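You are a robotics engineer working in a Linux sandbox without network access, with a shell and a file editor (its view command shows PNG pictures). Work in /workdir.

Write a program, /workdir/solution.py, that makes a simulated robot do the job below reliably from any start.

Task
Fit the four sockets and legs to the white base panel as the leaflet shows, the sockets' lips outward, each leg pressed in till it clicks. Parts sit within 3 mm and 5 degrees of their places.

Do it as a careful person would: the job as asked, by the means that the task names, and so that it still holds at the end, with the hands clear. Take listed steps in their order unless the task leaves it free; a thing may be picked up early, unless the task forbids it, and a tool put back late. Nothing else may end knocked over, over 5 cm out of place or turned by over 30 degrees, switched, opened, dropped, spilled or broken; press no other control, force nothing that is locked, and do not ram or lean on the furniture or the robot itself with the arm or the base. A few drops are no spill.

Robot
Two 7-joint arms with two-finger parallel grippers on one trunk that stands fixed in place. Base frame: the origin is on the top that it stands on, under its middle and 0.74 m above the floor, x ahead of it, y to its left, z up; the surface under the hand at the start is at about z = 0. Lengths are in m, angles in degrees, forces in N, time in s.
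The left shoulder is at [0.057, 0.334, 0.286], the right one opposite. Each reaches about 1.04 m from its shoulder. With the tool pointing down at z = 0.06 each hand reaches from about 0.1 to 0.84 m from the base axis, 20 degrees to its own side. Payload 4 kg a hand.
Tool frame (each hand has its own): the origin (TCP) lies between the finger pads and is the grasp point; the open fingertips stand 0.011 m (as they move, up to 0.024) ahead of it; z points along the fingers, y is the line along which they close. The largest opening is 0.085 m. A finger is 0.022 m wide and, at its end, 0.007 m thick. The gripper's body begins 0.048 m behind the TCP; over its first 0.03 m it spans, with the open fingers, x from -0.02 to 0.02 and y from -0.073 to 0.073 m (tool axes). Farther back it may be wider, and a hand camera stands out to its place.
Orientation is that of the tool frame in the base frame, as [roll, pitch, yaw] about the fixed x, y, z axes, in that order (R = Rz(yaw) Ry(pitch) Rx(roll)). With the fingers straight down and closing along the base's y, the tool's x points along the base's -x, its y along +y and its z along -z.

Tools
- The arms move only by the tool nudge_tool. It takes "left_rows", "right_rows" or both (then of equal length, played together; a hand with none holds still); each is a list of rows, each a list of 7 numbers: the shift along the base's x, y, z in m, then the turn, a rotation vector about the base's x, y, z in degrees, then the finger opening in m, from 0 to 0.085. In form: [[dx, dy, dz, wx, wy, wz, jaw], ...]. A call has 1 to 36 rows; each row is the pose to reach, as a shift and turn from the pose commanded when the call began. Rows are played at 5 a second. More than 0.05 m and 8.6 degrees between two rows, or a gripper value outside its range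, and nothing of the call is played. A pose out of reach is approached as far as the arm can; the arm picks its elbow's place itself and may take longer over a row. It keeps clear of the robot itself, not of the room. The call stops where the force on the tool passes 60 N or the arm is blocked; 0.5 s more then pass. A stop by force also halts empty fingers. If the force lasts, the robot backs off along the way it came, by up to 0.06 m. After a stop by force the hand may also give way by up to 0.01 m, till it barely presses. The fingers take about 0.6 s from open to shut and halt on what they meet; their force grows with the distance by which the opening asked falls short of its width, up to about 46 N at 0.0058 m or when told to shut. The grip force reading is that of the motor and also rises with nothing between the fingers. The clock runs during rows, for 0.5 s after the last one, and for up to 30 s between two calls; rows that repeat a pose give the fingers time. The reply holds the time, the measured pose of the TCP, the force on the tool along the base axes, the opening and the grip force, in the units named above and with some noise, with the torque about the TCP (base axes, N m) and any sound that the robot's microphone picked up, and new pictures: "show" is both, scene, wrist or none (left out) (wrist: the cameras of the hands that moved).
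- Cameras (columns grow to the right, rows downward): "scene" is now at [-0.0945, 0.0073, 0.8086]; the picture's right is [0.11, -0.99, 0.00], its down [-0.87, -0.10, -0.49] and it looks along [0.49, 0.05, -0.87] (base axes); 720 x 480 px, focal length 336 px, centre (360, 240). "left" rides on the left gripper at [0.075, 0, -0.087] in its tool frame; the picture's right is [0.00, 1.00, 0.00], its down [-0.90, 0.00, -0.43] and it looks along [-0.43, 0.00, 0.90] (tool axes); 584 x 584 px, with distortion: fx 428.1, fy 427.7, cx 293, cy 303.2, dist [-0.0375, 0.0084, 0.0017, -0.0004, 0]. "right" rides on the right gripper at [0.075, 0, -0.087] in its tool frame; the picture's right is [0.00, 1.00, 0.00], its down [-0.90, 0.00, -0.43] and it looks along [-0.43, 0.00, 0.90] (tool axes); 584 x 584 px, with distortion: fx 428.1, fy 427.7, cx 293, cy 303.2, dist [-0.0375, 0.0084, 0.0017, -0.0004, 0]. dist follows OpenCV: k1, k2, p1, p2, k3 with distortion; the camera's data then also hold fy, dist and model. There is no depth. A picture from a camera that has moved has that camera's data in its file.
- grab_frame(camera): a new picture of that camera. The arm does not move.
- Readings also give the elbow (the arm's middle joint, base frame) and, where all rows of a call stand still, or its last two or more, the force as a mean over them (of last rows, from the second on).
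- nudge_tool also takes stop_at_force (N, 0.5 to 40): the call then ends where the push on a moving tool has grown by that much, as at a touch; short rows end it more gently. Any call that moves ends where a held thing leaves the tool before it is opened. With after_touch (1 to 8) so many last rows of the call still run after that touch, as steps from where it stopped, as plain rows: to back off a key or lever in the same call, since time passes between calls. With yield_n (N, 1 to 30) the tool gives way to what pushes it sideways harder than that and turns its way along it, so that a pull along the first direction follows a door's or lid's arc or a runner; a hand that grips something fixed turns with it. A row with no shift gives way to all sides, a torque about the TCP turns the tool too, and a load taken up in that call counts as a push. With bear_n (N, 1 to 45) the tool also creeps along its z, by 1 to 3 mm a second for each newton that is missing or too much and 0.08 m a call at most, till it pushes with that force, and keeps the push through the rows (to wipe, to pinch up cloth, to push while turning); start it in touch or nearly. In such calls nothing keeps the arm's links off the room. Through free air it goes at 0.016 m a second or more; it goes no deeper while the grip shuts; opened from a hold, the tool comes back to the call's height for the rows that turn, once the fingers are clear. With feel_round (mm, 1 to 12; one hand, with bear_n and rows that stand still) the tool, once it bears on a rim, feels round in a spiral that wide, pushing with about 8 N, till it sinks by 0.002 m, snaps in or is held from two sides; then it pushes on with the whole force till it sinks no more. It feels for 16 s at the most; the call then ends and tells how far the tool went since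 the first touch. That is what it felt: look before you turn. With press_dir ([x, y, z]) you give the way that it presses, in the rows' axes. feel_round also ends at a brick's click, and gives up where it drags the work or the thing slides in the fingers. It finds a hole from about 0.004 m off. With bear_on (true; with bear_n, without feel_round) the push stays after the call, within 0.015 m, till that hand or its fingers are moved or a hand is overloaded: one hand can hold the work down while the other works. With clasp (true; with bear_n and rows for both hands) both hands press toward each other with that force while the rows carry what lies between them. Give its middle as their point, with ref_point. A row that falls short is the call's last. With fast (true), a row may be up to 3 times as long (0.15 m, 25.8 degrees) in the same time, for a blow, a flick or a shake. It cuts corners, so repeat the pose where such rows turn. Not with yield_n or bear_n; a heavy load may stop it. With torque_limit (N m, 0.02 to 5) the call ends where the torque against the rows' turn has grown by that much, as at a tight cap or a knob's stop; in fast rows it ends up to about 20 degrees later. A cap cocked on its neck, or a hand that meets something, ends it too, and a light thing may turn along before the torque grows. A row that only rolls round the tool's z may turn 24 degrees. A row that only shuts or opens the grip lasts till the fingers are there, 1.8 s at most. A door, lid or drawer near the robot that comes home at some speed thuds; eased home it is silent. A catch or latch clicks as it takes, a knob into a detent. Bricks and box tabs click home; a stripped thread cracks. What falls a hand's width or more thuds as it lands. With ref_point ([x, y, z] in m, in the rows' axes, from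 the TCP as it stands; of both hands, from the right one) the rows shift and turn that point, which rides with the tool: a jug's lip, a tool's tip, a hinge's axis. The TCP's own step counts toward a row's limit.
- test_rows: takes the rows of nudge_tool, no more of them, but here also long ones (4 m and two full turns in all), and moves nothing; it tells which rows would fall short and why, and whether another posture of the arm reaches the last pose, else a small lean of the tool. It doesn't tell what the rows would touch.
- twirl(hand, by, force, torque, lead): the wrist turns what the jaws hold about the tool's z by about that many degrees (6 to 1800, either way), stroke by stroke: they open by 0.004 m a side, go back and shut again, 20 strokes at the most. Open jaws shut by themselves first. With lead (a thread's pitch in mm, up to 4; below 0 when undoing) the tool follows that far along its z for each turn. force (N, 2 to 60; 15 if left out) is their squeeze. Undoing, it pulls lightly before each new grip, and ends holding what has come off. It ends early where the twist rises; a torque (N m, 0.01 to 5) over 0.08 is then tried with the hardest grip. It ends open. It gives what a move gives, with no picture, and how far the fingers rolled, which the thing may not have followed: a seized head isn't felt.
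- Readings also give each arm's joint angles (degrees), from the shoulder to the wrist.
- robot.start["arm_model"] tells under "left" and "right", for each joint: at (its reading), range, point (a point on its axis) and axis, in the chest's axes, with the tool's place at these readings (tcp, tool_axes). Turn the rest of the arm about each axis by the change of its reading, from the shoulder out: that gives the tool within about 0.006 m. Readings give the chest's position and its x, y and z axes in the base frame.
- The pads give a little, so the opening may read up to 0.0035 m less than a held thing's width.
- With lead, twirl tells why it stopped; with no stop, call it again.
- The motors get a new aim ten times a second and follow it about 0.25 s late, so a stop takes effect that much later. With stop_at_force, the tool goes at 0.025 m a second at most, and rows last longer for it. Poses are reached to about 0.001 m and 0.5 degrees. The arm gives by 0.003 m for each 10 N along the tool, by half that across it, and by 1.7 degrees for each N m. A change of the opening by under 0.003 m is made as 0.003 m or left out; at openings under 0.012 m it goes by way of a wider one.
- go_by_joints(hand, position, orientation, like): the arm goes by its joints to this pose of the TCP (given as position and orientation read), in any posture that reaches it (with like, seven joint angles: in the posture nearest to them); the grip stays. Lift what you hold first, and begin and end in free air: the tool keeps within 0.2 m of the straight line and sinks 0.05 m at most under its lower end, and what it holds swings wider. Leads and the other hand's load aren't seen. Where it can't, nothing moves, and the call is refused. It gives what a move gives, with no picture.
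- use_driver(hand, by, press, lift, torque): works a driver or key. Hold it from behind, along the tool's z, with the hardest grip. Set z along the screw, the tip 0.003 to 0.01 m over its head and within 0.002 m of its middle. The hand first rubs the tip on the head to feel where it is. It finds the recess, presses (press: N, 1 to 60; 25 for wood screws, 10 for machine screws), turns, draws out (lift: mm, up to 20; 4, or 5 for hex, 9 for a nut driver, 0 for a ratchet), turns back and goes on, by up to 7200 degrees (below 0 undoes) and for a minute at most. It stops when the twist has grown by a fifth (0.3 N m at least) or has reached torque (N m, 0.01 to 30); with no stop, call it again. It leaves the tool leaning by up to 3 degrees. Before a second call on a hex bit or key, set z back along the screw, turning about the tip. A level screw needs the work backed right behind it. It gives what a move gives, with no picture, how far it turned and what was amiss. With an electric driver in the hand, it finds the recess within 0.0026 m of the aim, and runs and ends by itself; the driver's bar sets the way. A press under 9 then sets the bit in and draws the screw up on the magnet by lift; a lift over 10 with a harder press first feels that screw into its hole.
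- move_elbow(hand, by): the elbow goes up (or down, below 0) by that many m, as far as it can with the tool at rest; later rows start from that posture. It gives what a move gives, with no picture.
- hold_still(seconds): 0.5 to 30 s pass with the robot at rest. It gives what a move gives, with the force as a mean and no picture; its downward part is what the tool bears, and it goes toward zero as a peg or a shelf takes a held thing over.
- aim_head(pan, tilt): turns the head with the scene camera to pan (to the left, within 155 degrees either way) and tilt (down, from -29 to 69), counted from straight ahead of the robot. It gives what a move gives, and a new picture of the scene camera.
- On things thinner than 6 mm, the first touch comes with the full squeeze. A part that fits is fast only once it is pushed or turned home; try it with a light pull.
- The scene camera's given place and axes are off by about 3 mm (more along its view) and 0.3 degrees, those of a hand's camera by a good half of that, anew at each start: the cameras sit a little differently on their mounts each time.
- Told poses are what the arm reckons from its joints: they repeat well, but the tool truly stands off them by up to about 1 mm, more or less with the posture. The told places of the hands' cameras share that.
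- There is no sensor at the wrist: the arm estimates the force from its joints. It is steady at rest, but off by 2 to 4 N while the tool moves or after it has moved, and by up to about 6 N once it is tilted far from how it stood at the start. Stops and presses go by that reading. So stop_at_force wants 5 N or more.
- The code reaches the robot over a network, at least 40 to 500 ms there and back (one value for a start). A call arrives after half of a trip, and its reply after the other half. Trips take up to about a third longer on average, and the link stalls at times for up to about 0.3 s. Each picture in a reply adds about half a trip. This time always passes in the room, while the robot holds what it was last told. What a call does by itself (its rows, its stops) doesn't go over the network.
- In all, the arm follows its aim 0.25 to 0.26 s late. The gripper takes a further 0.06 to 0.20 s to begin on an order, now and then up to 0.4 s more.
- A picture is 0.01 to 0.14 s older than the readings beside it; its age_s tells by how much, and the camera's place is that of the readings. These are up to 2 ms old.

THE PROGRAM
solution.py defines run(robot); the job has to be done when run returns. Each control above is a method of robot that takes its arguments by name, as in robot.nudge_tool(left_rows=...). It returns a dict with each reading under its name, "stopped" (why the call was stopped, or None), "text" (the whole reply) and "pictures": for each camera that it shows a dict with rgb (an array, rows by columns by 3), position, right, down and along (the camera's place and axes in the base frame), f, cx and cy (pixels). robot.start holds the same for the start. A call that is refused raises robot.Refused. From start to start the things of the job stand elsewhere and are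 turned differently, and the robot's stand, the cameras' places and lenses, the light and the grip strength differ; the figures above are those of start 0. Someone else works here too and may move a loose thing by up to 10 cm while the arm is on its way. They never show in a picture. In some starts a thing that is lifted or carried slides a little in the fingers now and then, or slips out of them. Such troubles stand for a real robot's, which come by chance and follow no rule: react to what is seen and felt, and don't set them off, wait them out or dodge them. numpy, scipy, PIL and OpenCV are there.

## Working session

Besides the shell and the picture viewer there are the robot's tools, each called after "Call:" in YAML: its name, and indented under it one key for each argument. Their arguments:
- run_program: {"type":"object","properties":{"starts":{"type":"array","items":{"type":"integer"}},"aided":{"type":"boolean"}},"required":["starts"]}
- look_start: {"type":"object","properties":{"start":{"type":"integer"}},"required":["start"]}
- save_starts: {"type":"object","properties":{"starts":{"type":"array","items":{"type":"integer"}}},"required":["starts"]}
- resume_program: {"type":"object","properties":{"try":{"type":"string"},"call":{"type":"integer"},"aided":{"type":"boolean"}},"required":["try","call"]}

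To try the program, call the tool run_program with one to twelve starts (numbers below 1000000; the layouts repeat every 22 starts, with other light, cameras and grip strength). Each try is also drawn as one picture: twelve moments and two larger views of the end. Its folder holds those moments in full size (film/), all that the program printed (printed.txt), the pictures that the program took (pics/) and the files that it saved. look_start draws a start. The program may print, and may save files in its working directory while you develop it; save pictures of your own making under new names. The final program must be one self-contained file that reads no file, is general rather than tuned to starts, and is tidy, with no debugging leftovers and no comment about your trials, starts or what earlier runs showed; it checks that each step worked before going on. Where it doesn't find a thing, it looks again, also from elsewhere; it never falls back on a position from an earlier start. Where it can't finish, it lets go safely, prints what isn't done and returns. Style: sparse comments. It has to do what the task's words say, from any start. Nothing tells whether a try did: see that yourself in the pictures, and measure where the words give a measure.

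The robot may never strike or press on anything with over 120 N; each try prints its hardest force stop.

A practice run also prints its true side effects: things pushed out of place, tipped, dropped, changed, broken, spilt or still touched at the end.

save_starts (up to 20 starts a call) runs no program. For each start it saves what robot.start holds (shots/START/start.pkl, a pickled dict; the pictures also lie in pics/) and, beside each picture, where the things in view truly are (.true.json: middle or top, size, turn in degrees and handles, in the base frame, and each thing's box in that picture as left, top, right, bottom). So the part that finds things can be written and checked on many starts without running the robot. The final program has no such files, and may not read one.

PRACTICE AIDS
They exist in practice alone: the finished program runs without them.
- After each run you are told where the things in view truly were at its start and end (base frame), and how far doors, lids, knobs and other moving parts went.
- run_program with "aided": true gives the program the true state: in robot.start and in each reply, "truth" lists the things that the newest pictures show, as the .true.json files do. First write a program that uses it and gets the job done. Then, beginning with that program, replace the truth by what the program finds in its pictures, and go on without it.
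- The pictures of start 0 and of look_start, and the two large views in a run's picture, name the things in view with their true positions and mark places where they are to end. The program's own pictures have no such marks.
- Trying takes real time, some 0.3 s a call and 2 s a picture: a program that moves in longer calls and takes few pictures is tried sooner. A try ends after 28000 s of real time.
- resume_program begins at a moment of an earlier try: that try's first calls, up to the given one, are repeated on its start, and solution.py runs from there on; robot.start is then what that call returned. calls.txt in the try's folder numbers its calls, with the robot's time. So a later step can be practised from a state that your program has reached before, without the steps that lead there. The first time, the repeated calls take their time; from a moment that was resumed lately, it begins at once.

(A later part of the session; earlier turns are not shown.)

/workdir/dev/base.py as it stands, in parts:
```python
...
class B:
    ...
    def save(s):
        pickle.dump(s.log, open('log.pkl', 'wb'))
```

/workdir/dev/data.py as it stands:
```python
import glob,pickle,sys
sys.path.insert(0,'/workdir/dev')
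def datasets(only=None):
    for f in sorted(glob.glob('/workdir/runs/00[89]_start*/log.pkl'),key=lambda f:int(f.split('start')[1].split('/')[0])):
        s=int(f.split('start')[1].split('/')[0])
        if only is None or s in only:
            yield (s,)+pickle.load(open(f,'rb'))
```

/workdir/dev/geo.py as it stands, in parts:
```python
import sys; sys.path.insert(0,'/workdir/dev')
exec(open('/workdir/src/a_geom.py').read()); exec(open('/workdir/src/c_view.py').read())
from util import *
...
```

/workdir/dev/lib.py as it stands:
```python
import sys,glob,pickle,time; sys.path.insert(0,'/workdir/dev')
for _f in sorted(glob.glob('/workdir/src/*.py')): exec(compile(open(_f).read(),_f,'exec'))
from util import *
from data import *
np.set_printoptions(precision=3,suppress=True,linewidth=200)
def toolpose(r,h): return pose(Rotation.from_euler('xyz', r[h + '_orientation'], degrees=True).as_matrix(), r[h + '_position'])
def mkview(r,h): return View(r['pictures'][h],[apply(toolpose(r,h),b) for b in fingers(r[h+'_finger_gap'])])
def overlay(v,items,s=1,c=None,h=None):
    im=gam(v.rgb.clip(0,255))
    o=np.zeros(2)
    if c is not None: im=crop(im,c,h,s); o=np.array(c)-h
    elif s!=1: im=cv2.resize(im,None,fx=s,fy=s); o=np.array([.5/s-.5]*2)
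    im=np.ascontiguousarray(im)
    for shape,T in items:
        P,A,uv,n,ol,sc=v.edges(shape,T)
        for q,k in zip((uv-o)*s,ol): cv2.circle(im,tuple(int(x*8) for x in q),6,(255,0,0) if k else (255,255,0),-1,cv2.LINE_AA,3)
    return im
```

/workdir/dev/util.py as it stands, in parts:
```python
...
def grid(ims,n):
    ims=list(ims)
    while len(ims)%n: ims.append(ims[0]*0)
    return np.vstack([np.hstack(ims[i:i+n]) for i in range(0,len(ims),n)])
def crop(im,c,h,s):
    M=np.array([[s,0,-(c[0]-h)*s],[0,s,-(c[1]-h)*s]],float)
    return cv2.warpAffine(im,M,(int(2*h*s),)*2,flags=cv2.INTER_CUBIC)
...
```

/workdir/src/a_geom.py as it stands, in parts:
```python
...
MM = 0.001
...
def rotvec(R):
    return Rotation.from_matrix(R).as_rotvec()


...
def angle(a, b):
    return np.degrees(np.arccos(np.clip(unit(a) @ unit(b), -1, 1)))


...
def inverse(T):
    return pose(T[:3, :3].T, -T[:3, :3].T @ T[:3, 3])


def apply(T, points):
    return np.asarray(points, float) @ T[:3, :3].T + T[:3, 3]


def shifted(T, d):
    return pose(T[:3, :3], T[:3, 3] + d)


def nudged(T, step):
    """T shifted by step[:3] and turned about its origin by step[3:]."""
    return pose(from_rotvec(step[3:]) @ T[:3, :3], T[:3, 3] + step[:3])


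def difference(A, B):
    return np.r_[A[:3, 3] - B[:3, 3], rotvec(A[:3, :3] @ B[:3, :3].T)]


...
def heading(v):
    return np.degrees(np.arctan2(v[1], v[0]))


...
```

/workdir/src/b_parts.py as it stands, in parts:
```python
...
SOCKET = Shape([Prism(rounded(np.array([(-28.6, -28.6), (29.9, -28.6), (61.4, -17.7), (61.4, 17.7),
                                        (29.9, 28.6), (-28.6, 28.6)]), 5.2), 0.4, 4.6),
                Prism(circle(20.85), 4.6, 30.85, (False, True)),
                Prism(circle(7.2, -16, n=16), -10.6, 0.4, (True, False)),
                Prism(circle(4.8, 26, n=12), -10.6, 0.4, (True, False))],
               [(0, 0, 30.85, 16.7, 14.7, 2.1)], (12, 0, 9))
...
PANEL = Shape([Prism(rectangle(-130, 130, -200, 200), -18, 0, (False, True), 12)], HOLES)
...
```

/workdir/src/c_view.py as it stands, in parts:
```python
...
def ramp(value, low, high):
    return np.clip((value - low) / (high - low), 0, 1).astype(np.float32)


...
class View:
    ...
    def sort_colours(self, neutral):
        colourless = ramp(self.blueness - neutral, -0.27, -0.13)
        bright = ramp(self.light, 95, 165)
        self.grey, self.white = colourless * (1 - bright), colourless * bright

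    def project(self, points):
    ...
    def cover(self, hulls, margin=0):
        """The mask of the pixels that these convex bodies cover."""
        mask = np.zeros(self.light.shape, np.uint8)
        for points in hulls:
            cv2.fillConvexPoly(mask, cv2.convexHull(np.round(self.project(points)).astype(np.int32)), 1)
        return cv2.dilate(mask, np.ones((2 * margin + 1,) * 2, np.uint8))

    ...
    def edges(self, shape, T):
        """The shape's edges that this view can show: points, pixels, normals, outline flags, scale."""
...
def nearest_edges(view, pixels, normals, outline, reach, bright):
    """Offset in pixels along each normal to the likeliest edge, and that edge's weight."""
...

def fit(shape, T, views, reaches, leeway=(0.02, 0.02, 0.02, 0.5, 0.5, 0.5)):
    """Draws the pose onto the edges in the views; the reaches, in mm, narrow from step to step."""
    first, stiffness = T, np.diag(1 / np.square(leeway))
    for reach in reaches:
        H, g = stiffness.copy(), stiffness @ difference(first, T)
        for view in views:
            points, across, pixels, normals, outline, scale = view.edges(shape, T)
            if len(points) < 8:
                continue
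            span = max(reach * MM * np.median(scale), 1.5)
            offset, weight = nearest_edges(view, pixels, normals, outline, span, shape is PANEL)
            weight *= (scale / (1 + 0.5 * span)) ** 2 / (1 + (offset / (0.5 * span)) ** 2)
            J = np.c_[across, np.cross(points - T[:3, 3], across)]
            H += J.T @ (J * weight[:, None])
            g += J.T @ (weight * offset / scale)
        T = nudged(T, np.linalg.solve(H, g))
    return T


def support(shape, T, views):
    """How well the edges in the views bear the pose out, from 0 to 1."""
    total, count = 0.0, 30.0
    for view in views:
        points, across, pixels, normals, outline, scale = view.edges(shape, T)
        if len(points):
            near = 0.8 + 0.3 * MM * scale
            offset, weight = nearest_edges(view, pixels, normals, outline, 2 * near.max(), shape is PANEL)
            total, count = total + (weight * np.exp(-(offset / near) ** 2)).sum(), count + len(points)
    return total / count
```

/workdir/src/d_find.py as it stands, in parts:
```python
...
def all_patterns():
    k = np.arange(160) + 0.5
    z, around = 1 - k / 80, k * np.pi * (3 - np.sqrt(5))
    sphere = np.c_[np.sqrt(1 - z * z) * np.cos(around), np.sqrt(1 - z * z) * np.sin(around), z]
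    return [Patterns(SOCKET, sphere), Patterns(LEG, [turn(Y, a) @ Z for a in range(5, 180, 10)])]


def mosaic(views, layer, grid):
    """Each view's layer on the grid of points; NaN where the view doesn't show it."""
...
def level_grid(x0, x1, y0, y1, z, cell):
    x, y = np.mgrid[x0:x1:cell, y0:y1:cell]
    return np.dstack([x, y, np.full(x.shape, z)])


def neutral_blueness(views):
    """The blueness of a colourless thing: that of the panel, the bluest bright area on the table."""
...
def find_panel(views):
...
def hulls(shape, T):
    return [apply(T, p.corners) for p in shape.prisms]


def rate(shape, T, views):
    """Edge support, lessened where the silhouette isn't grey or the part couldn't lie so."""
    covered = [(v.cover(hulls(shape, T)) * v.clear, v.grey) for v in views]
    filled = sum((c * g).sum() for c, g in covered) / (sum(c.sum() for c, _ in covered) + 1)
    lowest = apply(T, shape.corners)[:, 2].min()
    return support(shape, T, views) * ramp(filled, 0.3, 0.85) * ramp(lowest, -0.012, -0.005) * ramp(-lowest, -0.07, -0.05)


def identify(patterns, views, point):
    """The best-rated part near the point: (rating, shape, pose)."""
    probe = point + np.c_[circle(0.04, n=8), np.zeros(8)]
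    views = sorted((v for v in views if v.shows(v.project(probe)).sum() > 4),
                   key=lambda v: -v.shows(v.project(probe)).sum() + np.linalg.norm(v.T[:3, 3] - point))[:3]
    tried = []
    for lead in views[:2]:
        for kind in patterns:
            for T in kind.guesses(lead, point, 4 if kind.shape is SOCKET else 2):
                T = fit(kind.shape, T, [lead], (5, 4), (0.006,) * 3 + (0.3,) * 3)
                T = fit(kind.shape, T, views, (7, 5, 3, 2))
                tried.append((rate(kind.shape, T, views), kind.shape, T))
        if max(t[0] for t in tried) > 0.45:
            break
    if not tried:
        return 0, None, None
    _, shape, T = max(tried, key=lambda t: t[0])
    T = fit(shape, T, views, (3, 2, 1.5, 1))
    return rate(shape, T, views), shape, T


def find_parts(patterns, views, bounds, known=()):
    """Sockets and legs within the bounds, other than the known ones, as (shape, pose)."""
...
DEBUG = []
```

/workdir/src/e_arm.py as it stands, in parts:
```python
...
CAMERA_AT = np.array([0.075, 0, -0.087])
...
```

```bash
cd /workdir; cat > /tmp/a.py <<'E'
exec(open('/workdir/dev/lib.py').read())
for s,truth,log in datasets([0,2,3]):
  for hand in ('left','right'):
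    print(s,hand)
    for h,tag,r in log:
        if h!=hand: continue
        v=mkview(r,h); T=toolpose(r,h); C=inverse(T)@v.told
        if s==0: print(tag,C[:3,3]*1000,np.degrees(rotvec(C[:3,:3])),'world',(v.told[:3,3]-apply(T,CAMERA_AT))*1000,r['pictures'][h]['age_s'])
        else: print(tag,'world',(v.told[:3,3]-apply(T,CAMERA_AT))*1000)
print({k:x for k,x in r['pictures'][h].items() if k!='rgb'}, r['right_position'], r['right_orientation'])
E
python3 /tmp/a.py
```

```text
0 left
s0 [ 75.633  -0.2   -87.826] [-19.862 -20.021  88.46 ] world [ 0.2   -0.703  0.768] 0.094
s1 [ 75.141   0.85  -87.79 ] [-19.982 -19.965  88.443] world [ 0.002 -0.849  0.804] 0.073
s2 [ 74.302  -0.012 -87.742] [-20.069 -20.034  88.438] world [-0.009 -0.636  0.795] 0.076
p0 [ 74.289   0.047 -87.821] [-20.011 -20.104  88.514] world [ 0.048 -0.706  0.826] 0.083
p1 [ 75.763   0.13  -87.906] [-19.918 -19.926  88.495] world [-0.136 -0.758  0.909] 0.093
k0 [ 75.534   0.43  -87.806] [-19.908 -19.945  88.453] world [-0.062 -0.737  0.758] 0.093
k1 [ 74.38    0.693 -87.474] [-20.037 -19.979  88.492] world [ 0.314 -0.846  0.524] 0.093
k0 [ 75.728   0.259 -87.99 ] [-19.867 -19.957  88.475] world [ 0.182 -0.83   0.925] 0.092
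k1 [ 74.537   0.649 -87.479] [-20.065 -20.034  88.496] world [ 0.356 -0.689  0.514] 0.068
0 right
s0 [ 75.948   0.344 -86.259] [-20.029 -20.086  88.422] world [ 0.339  0.883 -0.819] 0.071
s1 [ 75.03   -0.753 -86.598] [-20.034 -19.886  88.472] world [ 0.101  0.751 -0.395] 0.097
s2 [ 74.522  -0.573 -86.079] [-19.952 -20.011  88.413] world [ 0.574  0.558 -0.875] 0.076
p0 [ 74.3    0.02 -86.4 ] [-19.913 -19.933  88.474] world [-0.017  0.7   -0.6  ] 0.084
p1 [ 75.702   0.07  -86.437] [-20.032 -20.096  88.469] world [ 0.073  0.704 -0.561] 0.084
k0 [ 75.617  -0.239 -86.464] [-20.052 -20.039  88.483] world [ 0.075  0.611 -0.588] 0.092
k1 [ 74.676  -0.488 -86.44 ] [-19.947 -20.013  88.455] world [ 0.237  0.564 -0.532] 0.091
k0 [ 75.986  -0.286 -86.581] [-20.03  -19.967  88.469] world [ 0.216  0.96  -0.511] 0.067
k1 [ 74.503  -0.27  -86.395] [-19.913 -19.969  88.504] world [-0.038  0.607 -0.562] 0.066
2 left
s0 world [-1.105  0.457  0.924]
s1 world [-0.869  0.648  1.207]
s2 world [-0.643  0.343  0.724]
p0 world [-0.859  0.6    0.7  ]
p1 world [-0.921  0.396  0.939]
k0 world [-0.595  0.083  0.424]
k1 world [-0.576  0.235  1.   ]
k0 world [-0.803  0.378  0.824]
k1 world [-0.717  0.253  0.768]
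2 right
s0 world [ 0.395 -0.257 -0.576]
s1 world [ 0.403 -0.4   -0.396]
s2 world [ 0.742 -0.685 -0.418]
p0 world [ 0.413 -0.649 -0.568]
p1 world [ 0.552 -0.152 -0.469]
k0 world [ 0.407 -0.359 -0.762]
k1 world [ 0.148 -0.718 -0.756]
k0 world [ 0.792 -0.329 -0.419]
k1 world [ 0.484 -0.898 -0.675]
3 left
s0 world [-1.052 -0.103  0.968]
s1 world [-1.253  0.303  0.798]
s2 world [-1.316  0.102  0.868]
p0 world [-1.369  0.052  0.769]
p1 world [-1.231 -0.352  0.969]
k0 world [-0.94  -0.119  1.213]
k1 world [-1.095  0.012  0.569]
k0 world [-1.308 -0.043  0.912]
k1 world [-1.218 -0.07   0.825]
3 right
s0 world [ 0.604 -0.176 -0.762]
s1 world [ 0.76  -0.241 -0.988]
s2 world [ 0.556 -0.503 -1.032]
p0 world [ 0.858 -0.599 -0.799]
p1 world [ 0.952 -0.4   -0.7  ]
k0 world [ 0.715 -0.307 -0.774]
k1 world [ 0.807 -0.758 -0.975]
k0 world [ 1.203 -0.027 -1.032]
k1 world [ 0.588 -0.803 -0.988]
{'position': array([ 0.443, -0.372,  0.278]), 'right': array([-0.866, -0.5  , -0.002]), 'down': array([-0.431,  0.744,  0.51 ]), 'along': array([-0.253,  0.443, -0.86 ]), 'f': 428.1, 'cx': 293.0, 'cy': 303.2, 'fy': 427.7, 'dist': array([-0.037,  0.008,  0.002, -0.   ,  0.   ]), 'model': 'radial', 'age_s': 0.109} [0.4012, -0.3001, 0.199] [-179.9, 5.1, -59.9]
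```

```bash
cd /workdir; python3 - <<'E'
a=open('src/c_view.py').read()
old=a[a.index("def fit(shape"):a.index("def support(")]
new='''def pulls(view, shape, T, reach):
    """Edge points, their directions, how far the picture pulls each of them, and with what weight."""
    points, across, pixels, normals, outline, scale = view.edges(shape, T)
    if len(points) == 0:
        return points, across, scale, scale
    span = max(reach * MM * np.median(scale), 1.5)
    offset, weight = nearest_edges(view, pixels, normals, outline, span, shape is PANEL)
    return points, across, offset / scale, weight * (scale / (1 + 0.5 * span)) ** 2 / (1 + (2 * offset / span) ** 2)


def fit(shape, T, views, reaches, leeway=(0.02, 0.02, 0.02, 0.5, 0.5, 0.5)):
    """Draws the pose onto the edges in the views; the reaches, in mm, narrow from step to step."""
    first, stiffness = T, np.diag(1 / np.square(leeway))
    for reach in reaches:
        H, g = stiffness.copy(), stiffness @ difference(first, T)
        for view in views:
            points, across, pull, weight = pulls(view, shape, T, reach)
            J = np.c_[across, np.cross(points - T[:3, 3], across)]
            H += J.T @ (J * weight[:, None])
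            g += J.T @ (weight * pull)
        T = nudged(T, np.linalg.solve(H, g))
    return T


def calibrate(views, panel):
    """How a hand's camera sits on its mount, and the panel, from views of it at several wrist turns."""
    leeway = np.r_[0.02, 0.02, 0.001, 0.002, 0.002, 0.2, [0.002] * 3, [0.004] * 3, [0.0003] * 3 * len(views)]
    x = np.zeros(len(leeway))
    for reach in (6, 4, 3, 2, 1.5, 1, 1):
        H, g, T = np.diag(leeway ** -2), -x / leeway ** 2, nudged(panel, x[:6])
        for i, view in enumerate(views):
            own = slice(12 + 3 * i, 15 + 3 * i)
            view.T = shifted(view.told @ nudged(np.eye(4), x[6:12]), x[own])
            points, across, pull, weight = pulls(view, PANEL, T, reach)
            J = np.zeros((len(points), len(x)))
            J[:, :6] = np.c_[across, np.cross(points - T[:3, 3], across)]
            J[:, 6:12] = -np.c_[across @ view.T[:3, :3], np.cross(points - view.T[:3, 3], across) @ view.T[:3, :3]]
            J[:, own] = -across
            H += J.T @ (J * weight[:, None])
            g += J.T @ (weight * pull)
        x += np.linalg.solve(H, g)
    mount = nudged(np.eye(4), x[6:12])
    for view in views:
        view.T = view.told @ mount
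    if DEBUG: print('   mount', x[6:9]*1000, np.degrees(x[9:12]), 'per %.2f'%(np.abs(x[12:]).max()*1000), 'z %.2f'%(x[2]*1000), np.degrees(x[3:5]))
    return mount, nudged(panel, x[:6])


'''
open('src/c_view.py','w').write(a.replace(old,new))
E
cat > /tmp/a.py <<'E'
exec(open('/workdir/dev/lib.py').read())
DEBUG[:]=[0]
ims=[]
for s,truth,log in datasets([int(a) for a in sys.argv[1:]] or None):
    t=time.time()
    V={hand:[mkview(r,h) for h,tag,r in log if h==hand and tag[0] in 'sp'] for hand in ('left','right')}
    for hand in V:
        n=neutral_blueness(V[hand][:3])
        for v in V[hand]: v.sort_colours(n)
    A=V['left'][:3]+V['right'][:3]
    P=find_panel(A); pan=[t for t in truth if 'panel' in t['name']][0]
    print(s)
    for hand in V:
        m,Q=calibrate(V[hand],P)
        print('   panel err',(Q[:2,3]-pan['centre'][:2])*1000,'%.2f'%(heading(Q[:3,0])-pan['yaw']+90),'sup',np.array([support(PANEL,Q,[v]) for v in V[hand]]))
    ims+=[overlay(v,[(PANEL,Q)]) for v in V['right'][2:]]
save('a.png',grid(ims[:6],3))
E
python3 /tmp/a.py
```

```text
0
   mount [-0.727 -0.733 -0.376] [-0.024  0.182  0.087] per 0.25 z -0.00 [-0.153 -0.032]
   panel err [-0.42  -0.587] -0.11 sup [0.655 0.592 0.651 0.686 0.684]
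   mount [ 0.391 -0.228 -3.713] [-0.14   0.066  0.005] per 0.21 z -1.21 [0.076 0.022]
   panel err [-0.29  -1.482] -0.09 sup [0.682 0.603 0.659 0.632 0.66 ]
2
   mount [-0.04  -0.888  2.508] [ 0.108 -0.047  0.004] per 0.24 z 0.46 [-0.177  0.018]
   panel err [-1.691  0.167] 0.32 sup [0.641 0.635 0.693 0.724 0.689]
   mount [ 0.388 -0.63   1.719] [-0.116  0.167  0.077] per 0.21 z -0.14 [0.116 0.005]
   panel err [-0.006 -1.989] 0.45 sup [0.592 0.627 0.678 0.708 0.723]
3
   mount [ 1.672 -0.189  1.83 ] [-0.139  0.193  0.196] per 0.23 z 0.40 [-0.146 -0.038]
   panel err [-0.443  1.404] 0.35 sup [0.598 0.654 0.693 0.692 0.723]
   mount [-1.991 -0.772 -1.655] [0.02  0.008 0.037] per 0.31 z -0.29 [ 0.115 -0.002]
   panel err [ 0.971 -2.315] 0.03 sup [0.646 0.602 0.677 0.73  0.596]
6
   mount [-1.054  0.865 -4.094] [-0.284  0.034  0.057] per 0.25 z -1.14 [-0.151 -0.04 ]
   panel err [0.863 1.004] -0.49 sup [0.573 0.616 0.659 0.599 0.708]
   mount [-1.356  2.648  0.223] [-0.054 -0.153 -0.039] per 0.32 z -0.49 [0.163 0.067]
   panel err [-0.987  0.795] -0.33 sup [0.528 0.512 0.569 0.572 0.609]
7
   mount [-0.814  0.615  1.845] [0.053 0.229 0.014] per 0.32 z 0.74 [-0.162  0.018]
   panel err [-0.991 -0.132] 0.04 sup [0.641 0.603 0.71  0.745 0.668]
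   mount [ 0.755  1.321 -0.431] [-0.191  0.093 -0.093] per 0.17 z -0.59 [0.115 0.044]
   panel err [ 0.751 -1.687] -0.10 sup [0.652 0.625 0.648 0.656 0.705]
8
   mount [ 0.618 -0.057  1.668] [ 0.027  0.244 -0.034] per 0.21 z 0.50 [-0.127 -0.006]
   panel err [-0.757  1.977] -0.01 sup [0.648 0.597 0.649 0.688 0.701]
   mount [0.448 1.233 0.401] [-0.067  0.103 -0.15 ] per 0.25 z -0.21 [0.19  0.014]
   panel err [ 0.755 -0.631] -0.09 sup [0.588 0.634 0.67  0.699 0.686]
9
   mount [ 1.417 -1.029 -0.231] [ 0.162  0.083 -0.021] per 0.28 z -0.26 [-0.095 -0.08 ]
   panel err [1.15  2.483] 0.41 sup [0.62  0.562 0.598 0.641 0.696]
   mount [ 1.874  0.941 -0.299] [0.066 0.132 0.024] per 0.18 z -0.40 [ 0.171 -0.038]
   panel err [ 0.185 -1.265] 0.39 sup [0.558 0.615 0.667 0.707 0.717]
10
   mount [-0.138 -1.479  1.291] [-0.005 -0.068  0.054] per 0.32 z 0.43 [-0.156  0.003]
   panel err [ 0.362 -0.262] -0.00 sup [0.617 0.663 0.737 0.728 0.661]
   mount [-0.652 -0.574 -1.231] [-0.046  0.057  0.12 ] per 0.23 z -0.54 [ 0.171 -0.038]
   panel err [ 0.105 -0.535] 0.02 sup [0.678 0.622 0.692 0.662 0.73 ]
13
   mount [ 1.565  0.529 -0.774] [-0.038  0.107  0.073] per 0.22 z -0.20 [-0.16  -0.039]
   panel err [-1.527  1.707] 0.11 sup [0.578 0.678 0.734 0.707 0.704]
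   mount [ 0.695 -0.28  -1.815] [0.134 0.012 0.046] per 0.34 z -0.57 [ 0.145 -0.042]
   panel err [ 1.582 -1.811] 0.08 sup [0.601 0.566 0.599 0.603 0.615]
14
   mount [-1.027 -0.115 -0.305] [-0.073 -0.08  -0.245] per 0.42 z -0.46 [-0.099  0.037]
   panel err [-0.835 -0.293] -0.04 sup [0.517 0.631 0.661 0.719 0.624]
   mount [ 1.05   0.738 -0.188] [-0.034 -0.04   0.173] per 0.24 z -0.52 [0.16  0.064]
   panel err [-0.723 -0.358] -0.28 sup [0.553 0.599 0.645 0.709 0.652]
15
   mount [-0.087 -0.352 -3.751] [0.041 0.294 0.024] per 0.21 z -0.69 [-0.131  0.012]
   panel err [-0.49   2.067] 0.53 sup [0.415 0.554 0.627 0.52  0.634]
   mount [-1.038  1.834 -0.918] [ 0.149  0.014 -0.02 ] per 0.13 z -0.36 [0.149 0.029]
   panel err [-0.188 -0.951] 0.42 sup [0.524 0.463 0.521 0.584 0.623]
16
   mount [1.022 0.175 1.173] [-0.053  0.141 -0.239] per 0.26 z 0.20 [-0.148  0.007]
   panel err [-0.851 -0.384] -0.24 sup [0.544 0.642 0.619 0.681 0.72 ]
   mount [1.543 1.049 0.99 ] [-0.019  0.287  0.103] per 0.18 z -0.45 [0.153 0.036]
   panel err [-0.33   0.525] -0.15 sup [0.711 0.68  0.707 0.734 0.715]
19
   mount [2.132 2.061 2.146] [-0.075 -0.069 -0.01 ] per 0.28 z 0.26 [-0.192 -0.012]
   panel err [-0.856  0.99 ] -0.28 sup [0.562 0.677 0.738 0.713 0.678]
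   mount [0.013 1.203 3.317] [-0.155 -0.043 -0.083] per 0.18 z 0.36 [0.141 0.019]
   panel err [-0.92  -1.677] -0.19 sup [0.636 0.623 0.668 0.701 0.687]
21
   mount [ 0.278 -1.733 -0.566] [ 0.092  0.155 -0.054] per 0.24 z 0.11 [-0.121  0.037]
   panel err [-0.633  0.62 ] 0.26 sup [0.696 0.649 0.711 0.717 0.696]
   mount [-0.906 -0.893 -1.86 ] [-0.035  0.181 -0.153] per 0.18 z -0.42 [ 0.151 -0.015]
   panel err [-0.385  0.255] 0.26 sup [0.54  0.53  0.626 0.645 0.685]
```

```bash
cd /workdir; python3 - <<'E'
a=open('src/d_find.py').read()
old=a[a.index("def rate(shape"):a.index("def identify(")]
new='''def rate(shape, T, views):
    """Edge support, lessened where the silhouette doesn't stand out or the part couldn't lie so."""
    inside, around = np.zeros(2), np.zeros(2)
    for view in views:
        body = view.cover(hulls(shape, T))
        for total, mask in ((inside, body), (around, cv2.dilate(body, np.ones((13, 13), np.uint8)) - body)):
            where = (mask > 0) & (view.clear > 0)
            total += view.grey[where].sum(), where.sum() + 1
    filled, lowest = inside[0] / inside[1], apply(T, shape.corners)[:, 2].min()
    return (support(shape, T, views) * ramp(filled, 0.3, 0.8) * ramp(filled - around[0] / around[1], 0.1, 0.4)
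            * ramp(lowest, -0.012, -0.005) * ramp(-lowest, -0.07, -0.05))


'''
open('src/d_find.py','w').write(a.replace(old,new))
a=open('src/c_view.py').read()
open('src/c_view.py','w').write(''.join(l for l in a.splitlines(True) if "if DEBUG: print('   mount'" not in l))
E
cat > dev/t_find.py <<'E'
exec(open('/workdir/dev/lib.py').read())
PAT=all_patterns()
ims=[]
for s,truth,log in datasets([int(a) for a in sys.argv[1:]] or None):
    t=time.time()
    V={hand:[mkview(r,h) for h,tag,r in log if h==hand and tag[0] in 'sp'] for hand in ('left','right')}
    for hand in V:
        n=neutral_blueness(V[hand][:3])
        for v in V[hand]: v.sort_colours(n)
    P=find_panel(V['left'][:3]+V['right'][:3])
    print(s)
    for hand,sg in (('left',1),('right',-1)):
        m,Q=calibrate(V[hand],P)
        DEBUG[:]=[0]
        F=find_parts(PAT,V[hand][:3],(P[0,3]-.19,P[0,3]+.22,*sorted((.02*sg,.58*sg))))
        line=''
        for p,b,r,sh,T in DEBUG[1:]:
            if sh is None: line+=' none'; continue
            c=apply(T,(16.4*MM,0,10*MM) if sh is SOCKET else (0,0,.0525))
            tt=min((t for t in truth if ('socket' if sh is SOCKET else 'plinth') in t['name']),key=lambda t:np.linalg.norm(t['centre']-c))
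            e=np.linalg.norm(c-tt['centre'])*1000; te=angle(T[:3,2],Z)-tt['tilt']
            ye=(heading(T[:3,0])-tt['yaw']+180)%360-180 if sh is SOCKET else 0
            line+=' | b%.2f r%.2f %s'%(b,r,'S' if sh is SOCKET else 'L')+(' e%.1f t%.0f y%.0f'%(e,te,ye) if e<20 else ' (%.2f %.2f)'%tuple(p[:2]))+('<<<<' if (r>.25)!=(e<4 and abs(te)<4) else '')
        print('  ',len(F),line,' t %.1f'%(time.time()-t))
        ims+=[overlay(v,F+[(PANEL,Q)]) for v in V[hand][:3]]
save('a.png',grid(ims[:6],3))
E
python3 dev/t_find.py
```

```text
0
   4  | b0.77 r0.55 S e1.6 t1 y-1 | b0.75 r0.51 S e1.6 t-0 y0 | b0.53 r0.43 L e1.9 t-2 y0 | b0.54 r0.40 L e1.9 t-2 y0 none | b0.32 r0.20 S (0.27 0.17) | b0.31 r0.21 S (0.27 0.05) | b0.26 r0.22 S (0.27 0.20)  t 4.8
   4  | b0.76 r0.55 S e1.2 t0 y0 | b0.61 r0.38 S e0.5 t-0 y-0 | b0.53 r0.41 L e2.1 t-2 y0 | b0.54 r0.41 L e1.7 t-2 y0 none | b0.30 r0.16 S (0.27 -0.05) | b0.29 r0.04 S (0.27 -0.16)  t 8.8
2
   4  | b0.76 r0.57 S e0.7 t0 y0 | b0.75 r0.54 S e0.7 t-0 y0 | b0.55 r0.49 L e1.3 t-2 y0 | b0.57 r0.47 L e1.5 t-2 y0  t 2.2
   4  | b0.77 r0.58 S e0.8 t-0 y-1 | b0.77 r0.58 S e0.3 t0 y-1 | b0.55 r0.46 L e1.1 t-2 y0 | b0.55 r0.44 L e1.6 t-2 y0  t 4.3
3
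   4  | b0.75 r0.55 S e1.8 t0 y0 | b0.70 r0.54 S e1.3 t0 y0 | b0.63 r0.09 L (0.25 0.16) | b0.60 r0.46 L e2.7 t-2 y0 | b0.60 r0.43 L e2.2 t-2 y0 | b0.47 r0.09 S (0.26 0.19) | b0.37 r0.00 S (0.27 0.16) none | b0.28 r0.15 S (0.28 0.18) | b0.27 r0.00 S (0.36 0.56)  t 5.6
   4  | b0.74 r0.58 S e1.1 t0 y0 | b0.69 r0.47 S e0.9 t1 y0 | b0.60 r0.42 L e1.6 t-2 y0 | b0.61 r0.40 L e1.6 t-1 y0 | b0.33 r0.08 S (0.25 -0.16) | b0.32 r0.09 S (0.27 -0.02) | b0.29 r0.01 S (0.27 -0.17)  t 9.7
6
   4  | b0.67 r0.54 S e1.2 t0 y-0 | b0.61 r0.31 S e2.4 t0 y0 | b0.53 r0.38 L e1.4 t-2 y0 | b0.52 r0.11 S (0.58 0.39) | b0.50 r0.36 L e1.5 t-2 y0 | b0.32 r0.00 S (0.29 0.49) | b0.26 r0.01 S (0.29 0.46) | b0.26 r0.06 S (0.55 0.34) | b0.26 r0.01 S (0.66 0.52)  t 7.1
   4  | b0.76 r0.52 S e2.2 t-0 y0 | b0.71 r0.50 S e3.2 t0 y-0 | b0.55 r0.39 L e3.0 t-2 y0 | b0.56 r0.41 L e3.3 t-2 y0  t 9.7
7
   4  | b0.70 r0.56 S e1.7 t1 y1 | b0.64 r0.54 S e2.3 t-1 y-0 | b0.59 r0.51 L e2.6 t-2 y0 | b0.60 r0.49 L e2.3 t-2 y0  t 2.2
   4  | b0.77 r0.56 S e0.9 t0 y0 | b0.76 r0.58 S e1.4 t-1 y-0 | b0.58 r0.46 L e1.2 t-2 y0 | b0.56 r0.45 L e1.2 t-1 y0  t 4.5
8
   4  | b0.77 r0.50 S e1.3 t-1 y-2 | b0.77 r0.61 S e2.3 t0 y-0 | b0.51 r0.41 L e1.7 t-2 y0 | b0.52 r0.43 L e2.8 t-2 y0  t 2.9
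   4  | b0.76 r0.54 S e1.5 t0 y-0 | b0.65 r0.54 S e0.7 t-0 y0 | b0.52 r0.40 L e0.6 t-2 y0 | b0.53 r0.44 L e0.7 t-2 y0  t 5.8
9
   4  | b0.77 r0.53 S e3.3 t0 y-1 | b0.74 r0.54 S e2.7 t-1 y0 | b0.54 r0.45 L e2.0 t-1 y0 | b0.55 r0.41 L e2.0 t-2 y0  t 3.1
   4  | b0.76 r0.58 S e0.9 t0 y-0 | b0.69 r0.55 S e1.1 t-0 y0 | b0.53 r0.43 L e1.0 t-2 y0 | b0.54 r0.41 L e0.9 t-2 y0 | b0.28 r0.07 S (0.71 -0.46)  t 6.3
10
   4  | b0.75 r0.51 S e15.0 t169 y-0<<<< | b0.71 r0.55 S e1.4 t-0 y0 | b0.56 r0.53 L e1.8 t-2 y0 | b0.57 r0.52 L e1.5 t-2 y0  t 2.2
   4  | b0.76 r0.56 S e1.3 t0 y-1 | b0.61 r0.55 S e1.1 t-1 y0 | b0.55 r0.49 L e0.6 t-2 y0 | b0.54 r0.47 L e0.4 t-1 y0  t 4.1
13
   4  | b0.73 r0.60 S e1.5 t-0 y0 | b0.63 r0.53 S e1.5 t0 y0 | b0.53 r0.48 L e1.6 t-2 y0 | b0.53 r0.43 L e1.7 t-2 y0  t 2.6
   4  | b0.75 r0.55 S e2.1 t0 y0 | b0.73 r0.51 S e2.4 t-0 y-1 | b0.52 r0.37 L e2.3 t-1 y0 | b0.54 r0.37 L e1.7 t-2 y0  t 5.5
14
   4  | b0.75 r0.53 S e1.5 t0 y-0 | b0.74 r0.56 S e1.1 t0 y1 | b0.54 r0.45 L e2.2 t-2 y0 | b0.54 r0.43 L e1.3 t-2 y0  t 3.4
   4  | b0.75 r0.46 S e3.9 t0 y-2 | b0.70 r0.53 S e2.9 t-0 y0 | b0.57 r0.44 L e3.0 t-2 y0 | b0.57 r0.41 L e3.1 t-2 y0  t 6.6
15
   4  | b0.76 r0.56 S e1.2 t-0 y-0 | b0.70 r0.58 S e1.0 t0 y1 | b0.51 r0.46 L e2.4 t-2 y0 | b0.53 r0.44 L e2.5 t-2 y0 | b0.40 r0.05 S (0.27 0.18) | b0.25 r0.07 L (0.26 0.16)  t 3.7
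   4  | b0.78 r0.51 S e0.7 t0 y0 | b0.62 r0.35 S e0.9 t0 y-1 | b0.53 r0.39 L e0.6 t-2 y0 | b0.51 r0.35 L e0.9 t-2 y0  t 6.8
16
   4  | b0.73 r0.58 S e1.5 t1 y0 | b0.71 r0.57 S e1.0 t-0 y-1 | b0.58 r0.16 L (0.71 0.36) | b0.57 r0.13 S (0.71 0.27) | b0.53 r0.41 L e2.2 t-2 y0 | b0.55 r0.41 L e2.4 t-2 y0  t 4.0
   4  | b0.77 r0.57 S e1.4 t1 y-0 | b0.74 r0.58 S e1.9 t0 y-0 | b0.54 r0.40 L e1.6 t-2 y0 | b0.55 r0.39 L e2.0 t-2 y0 | b0.29 r0.00 S (0.78 -0.50) | b0.28 r0.01 S (0.77 -0.45) | b0.27 r0.01 S (0.77 -0.48)  t 7.0
19
   4  | b0.77 r0.62 S e0.9 t0 y-0 | b0.74 r0.62 S e0.4 t-1 y-0 | b0.52 r0.45 L e0.6 t-2 y0 | b0.53 r0.44 L e0.9 t-2 y0  t 2.4
   4  | b0.77 r0.56 S e0.3 t1 y1 | b0.73 r0.55 S e0.6 t-1 y1 | b0.53 r0.42 L e1.3 t-2 y0 | b0.53 r0.40 L e1.2 t-2 y0  t 5.0
21
   4  | b0.77 r0.58 S e1.2 t-1 y1 | b0.70 r0.53 S e1.1 t0 y-1 | b0.54 r0.49 L e1.7 t-2 y0 | b0.55 r0.47 L e1.6 t-2 y0  t 2.6
   4  | b0.72 r0.52 S e1.1 t0 y1 | b0.71 r0.56 S e1.0 t0 y0 | b0.56 r0.46 L e1.2 t-2 y0 | b0.54 r0.41 L e1.1 t-1 y0  t 4.8
```

```bash
cd /workdir; cat > /tmp/a.py <<'E'
exec(open('/workdir/dev/lib.py').read())
PAT=all_patterns()
ims=[]
for s,hand,sg,k in ((10,'left',1,0),(6,'left',1,1),(15,'right',-1,1),(0,'right',-1,1)):
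    s,truth,log=next(datasets([s]))
    V=[mkview(r,h) for h,tag,r in log if h==hand and tag[0] in 'sp']
    n=neutral_blueness(V[:3])
    for v in V: v.sort_colours(n)
    P=find_panel(V[:3]); m,Q=calibrate(V,P)
    F=find_parts(PAT,V[:3],(P[0,3]-.19,P[0,3]+.22,*sorted((.02*sg,.58*sg))))
    sh,T=F[k]
    for v in V[:3]:
        c=v.project(apply(T,sh.middle))
        ims.append(overlay(v,[F[k]],2.5,c,62))
    for v in V[:3]:
        c=v.project(apply(T,sh.middle))
        ims.append(crop((np.dstack([v.grey,v.grey,v.grey+v.white*.5])*255).astype(np.uint8),c,62,2.5))
save('a.png',grid(ims,6))
E
python3 /tmp/a.py
```

```text
(no output)
```

View /workdir/v/a.png

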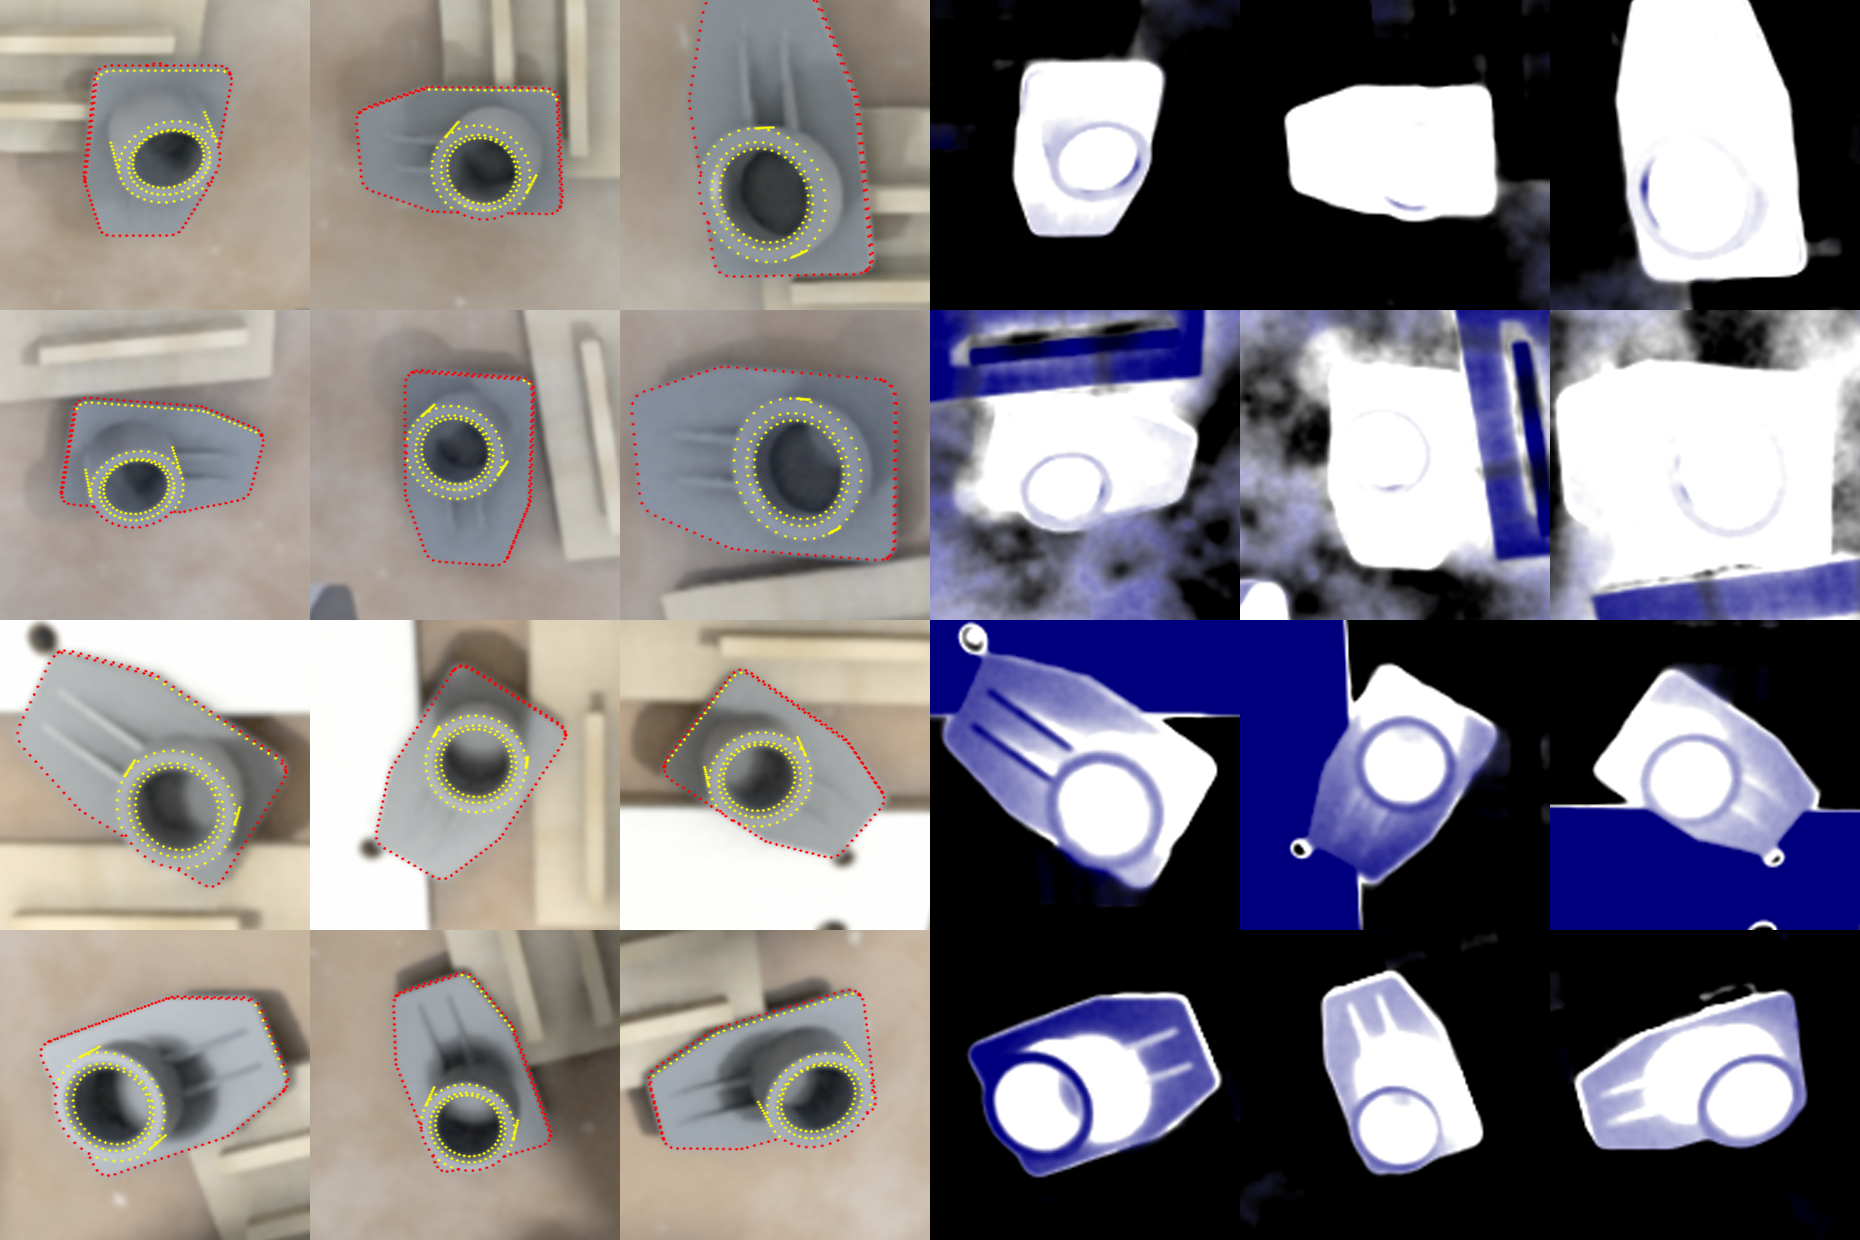

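```bash
cd /workdir; cat > /tmp/a.py <<'E'
exec(open('/workdir/dev/lib.py').read())
for s,truth,log in datasets():
    for hand,sg in (('left',1),('right',-1)):
        V=[mkview(r,h) for h,tag,r in log if h==hand and tag[0] in 's']
        def med(P): 
            m=mosaic(V,lambda v:v.blueness,P); return m[np.isfinite(m)]
        off=level_grid(-.008,.009,-.008,.009,0,.002)
        leg=np.median(np.concatenate([med(off+t['centre']) for t in truth if 'plinth' in t['name'] and t['centre'][1]*sg>0]))
        soc=np.median(np.concatenate([med(off+t['centre']) for t in truth if 'socket' in t['name'] and t['centre'][1]*sg>0]))
        tab=med(level_grid(.3,.66,*sorted((.24*sg,.56*sg)),0,.004))
        print(s,hand[0],'leg %.2f sock %+.2f  panel %+.2f  table pct'%(leg,soc-leg,neutral_blueness(V)-leg),np.percentile(tab,[25,50,75,85,95])-leg)
E
python3 /tmp/a.py
```

```text
0 l leg 0.11 sock +0.07  panel -0.04  table pct [-0.431 -0.384 -0.329 -0.104  0.039]
0 r leg 0.10 sock +0.02  panel -0.04  table pct [-0.499 -0.404 -0.322 -0.075  0.032]
2 l leg 0.02 sock +0.06  panel -0.03  table pct [-0.398 -0.342 -0.284 -0.067  0.056]
2 r leg 0.11 sock +0.05  panel -0.04  table pct [-0.484 -0.415 -0.315 -0.174  0.016]
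3 l leg 0.18 sock +0.05  panel -0.13  table pct [-0.44  -0.389 -0.345 -0.301  0.002]
3 r leg 0.23 sock +0.07  panel -0.12  table pct [-0.486 -0.411 -0.328 -0.052  0.043]
6 l leg 0.23 sock +0.08  panel -0.23  table pct [-0.412 -0.375 -0.334 -0.286  0.009]
6 r leg 0.08 sock +0.06  panel -0.05  table pct [-0.477 -0.395 -0.333 -0.178  0.025]
7 l leg 0.19 sock +0.07  panel -0.09  table pct [-0.417 -0.368 -0.321 -0.272  0.006]
7 r leg 0.18 sock +0.04  panel -0.09  table pct [-0.485 -0.414 -0.317 -0.097  0.034]
8 l leg 0.01 sock +0.07  panel +0.02  table pct [-0.387 -0.338 -0.293 -0.246  0.011]
8 r leg 0.05 sock -0.00  panel -0.00  table pct [-0.498 -0.403 -0.278 -0.21   0.014]
9 l leg 0.17 sock +0.06  panel -0.03  table pct [-0.429 -0.385 -0.344 -0.309 -0.011]
9 r leg 0.16 sock +0.05  panel -0.05  table pct [-0.497 -0.411 -0.325 -0.136  0.029]
10 l leg 0.10 sock +0.07  panel -0.04  table pct [-0.407 -0.359 -0.301 -0.115  0.047]
10 r leg 0.06 sock +0.08  panel -0.05  table pct [-0.476 -0.413 -0.313 -0.222  0.03 ]
13 l leg 0.09 sock +0.03  panel -0.03  table pct [-0.421 -0.379 -0.333 -0.252  0.01 ]
13 r leg 0.09 sock +0.06  panel -0.03  table pct [-0.499 -0.416 -0.35  -0.302  0.004]
14 l leg 0.04 sock +0.05  panel -0.03  table pct [-0.4   -0.35  -0.298 -0.225  0.03 ]
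14 r leg 0.15 sock +0.02  panel -0.08  table pct [-0.491 -0.418 -0.349 -0.309 -0.014]
15 l leg 0.04 sock +0.05  panel -0.01  table pct [-0.43  -0.379 -0.331 -0.283  0.008]
15 r leg -0.02 sock +0.02  panel -0.02  table pct [-0.472 -0.401 -0.312 -0.177  0.016]
16 l leg 0.13 sock +0.08  panel -0.02  table pct [-0.408 -0.363 -0.323 -0.296 -0.011]
16 r leg 0.13 sock +0.06  panel -0.04  table pct [-0.472 -0.391 -0.325 -0.273  0.04 ]
19 l leg 0.06 sock +0.06  panel -0.03  table pct [-0.423 -0.374 -0.328 -0.27   0.01 ]
19 r leg 0.10 sock +0.07  panel -0.03  table pct [-0.485 -0.407 -0.318 -0.14   0.038]
21 l leg 0.12 sock +0.01  panel -0.01  table pct [-0.415 -0.352 -0.29  -0.24   0.022]
21 r leg 0.15 sock +0.13  panel -0.05  table pct [-0.493 -0.432 -0.32  -0.26  -0.012]
```

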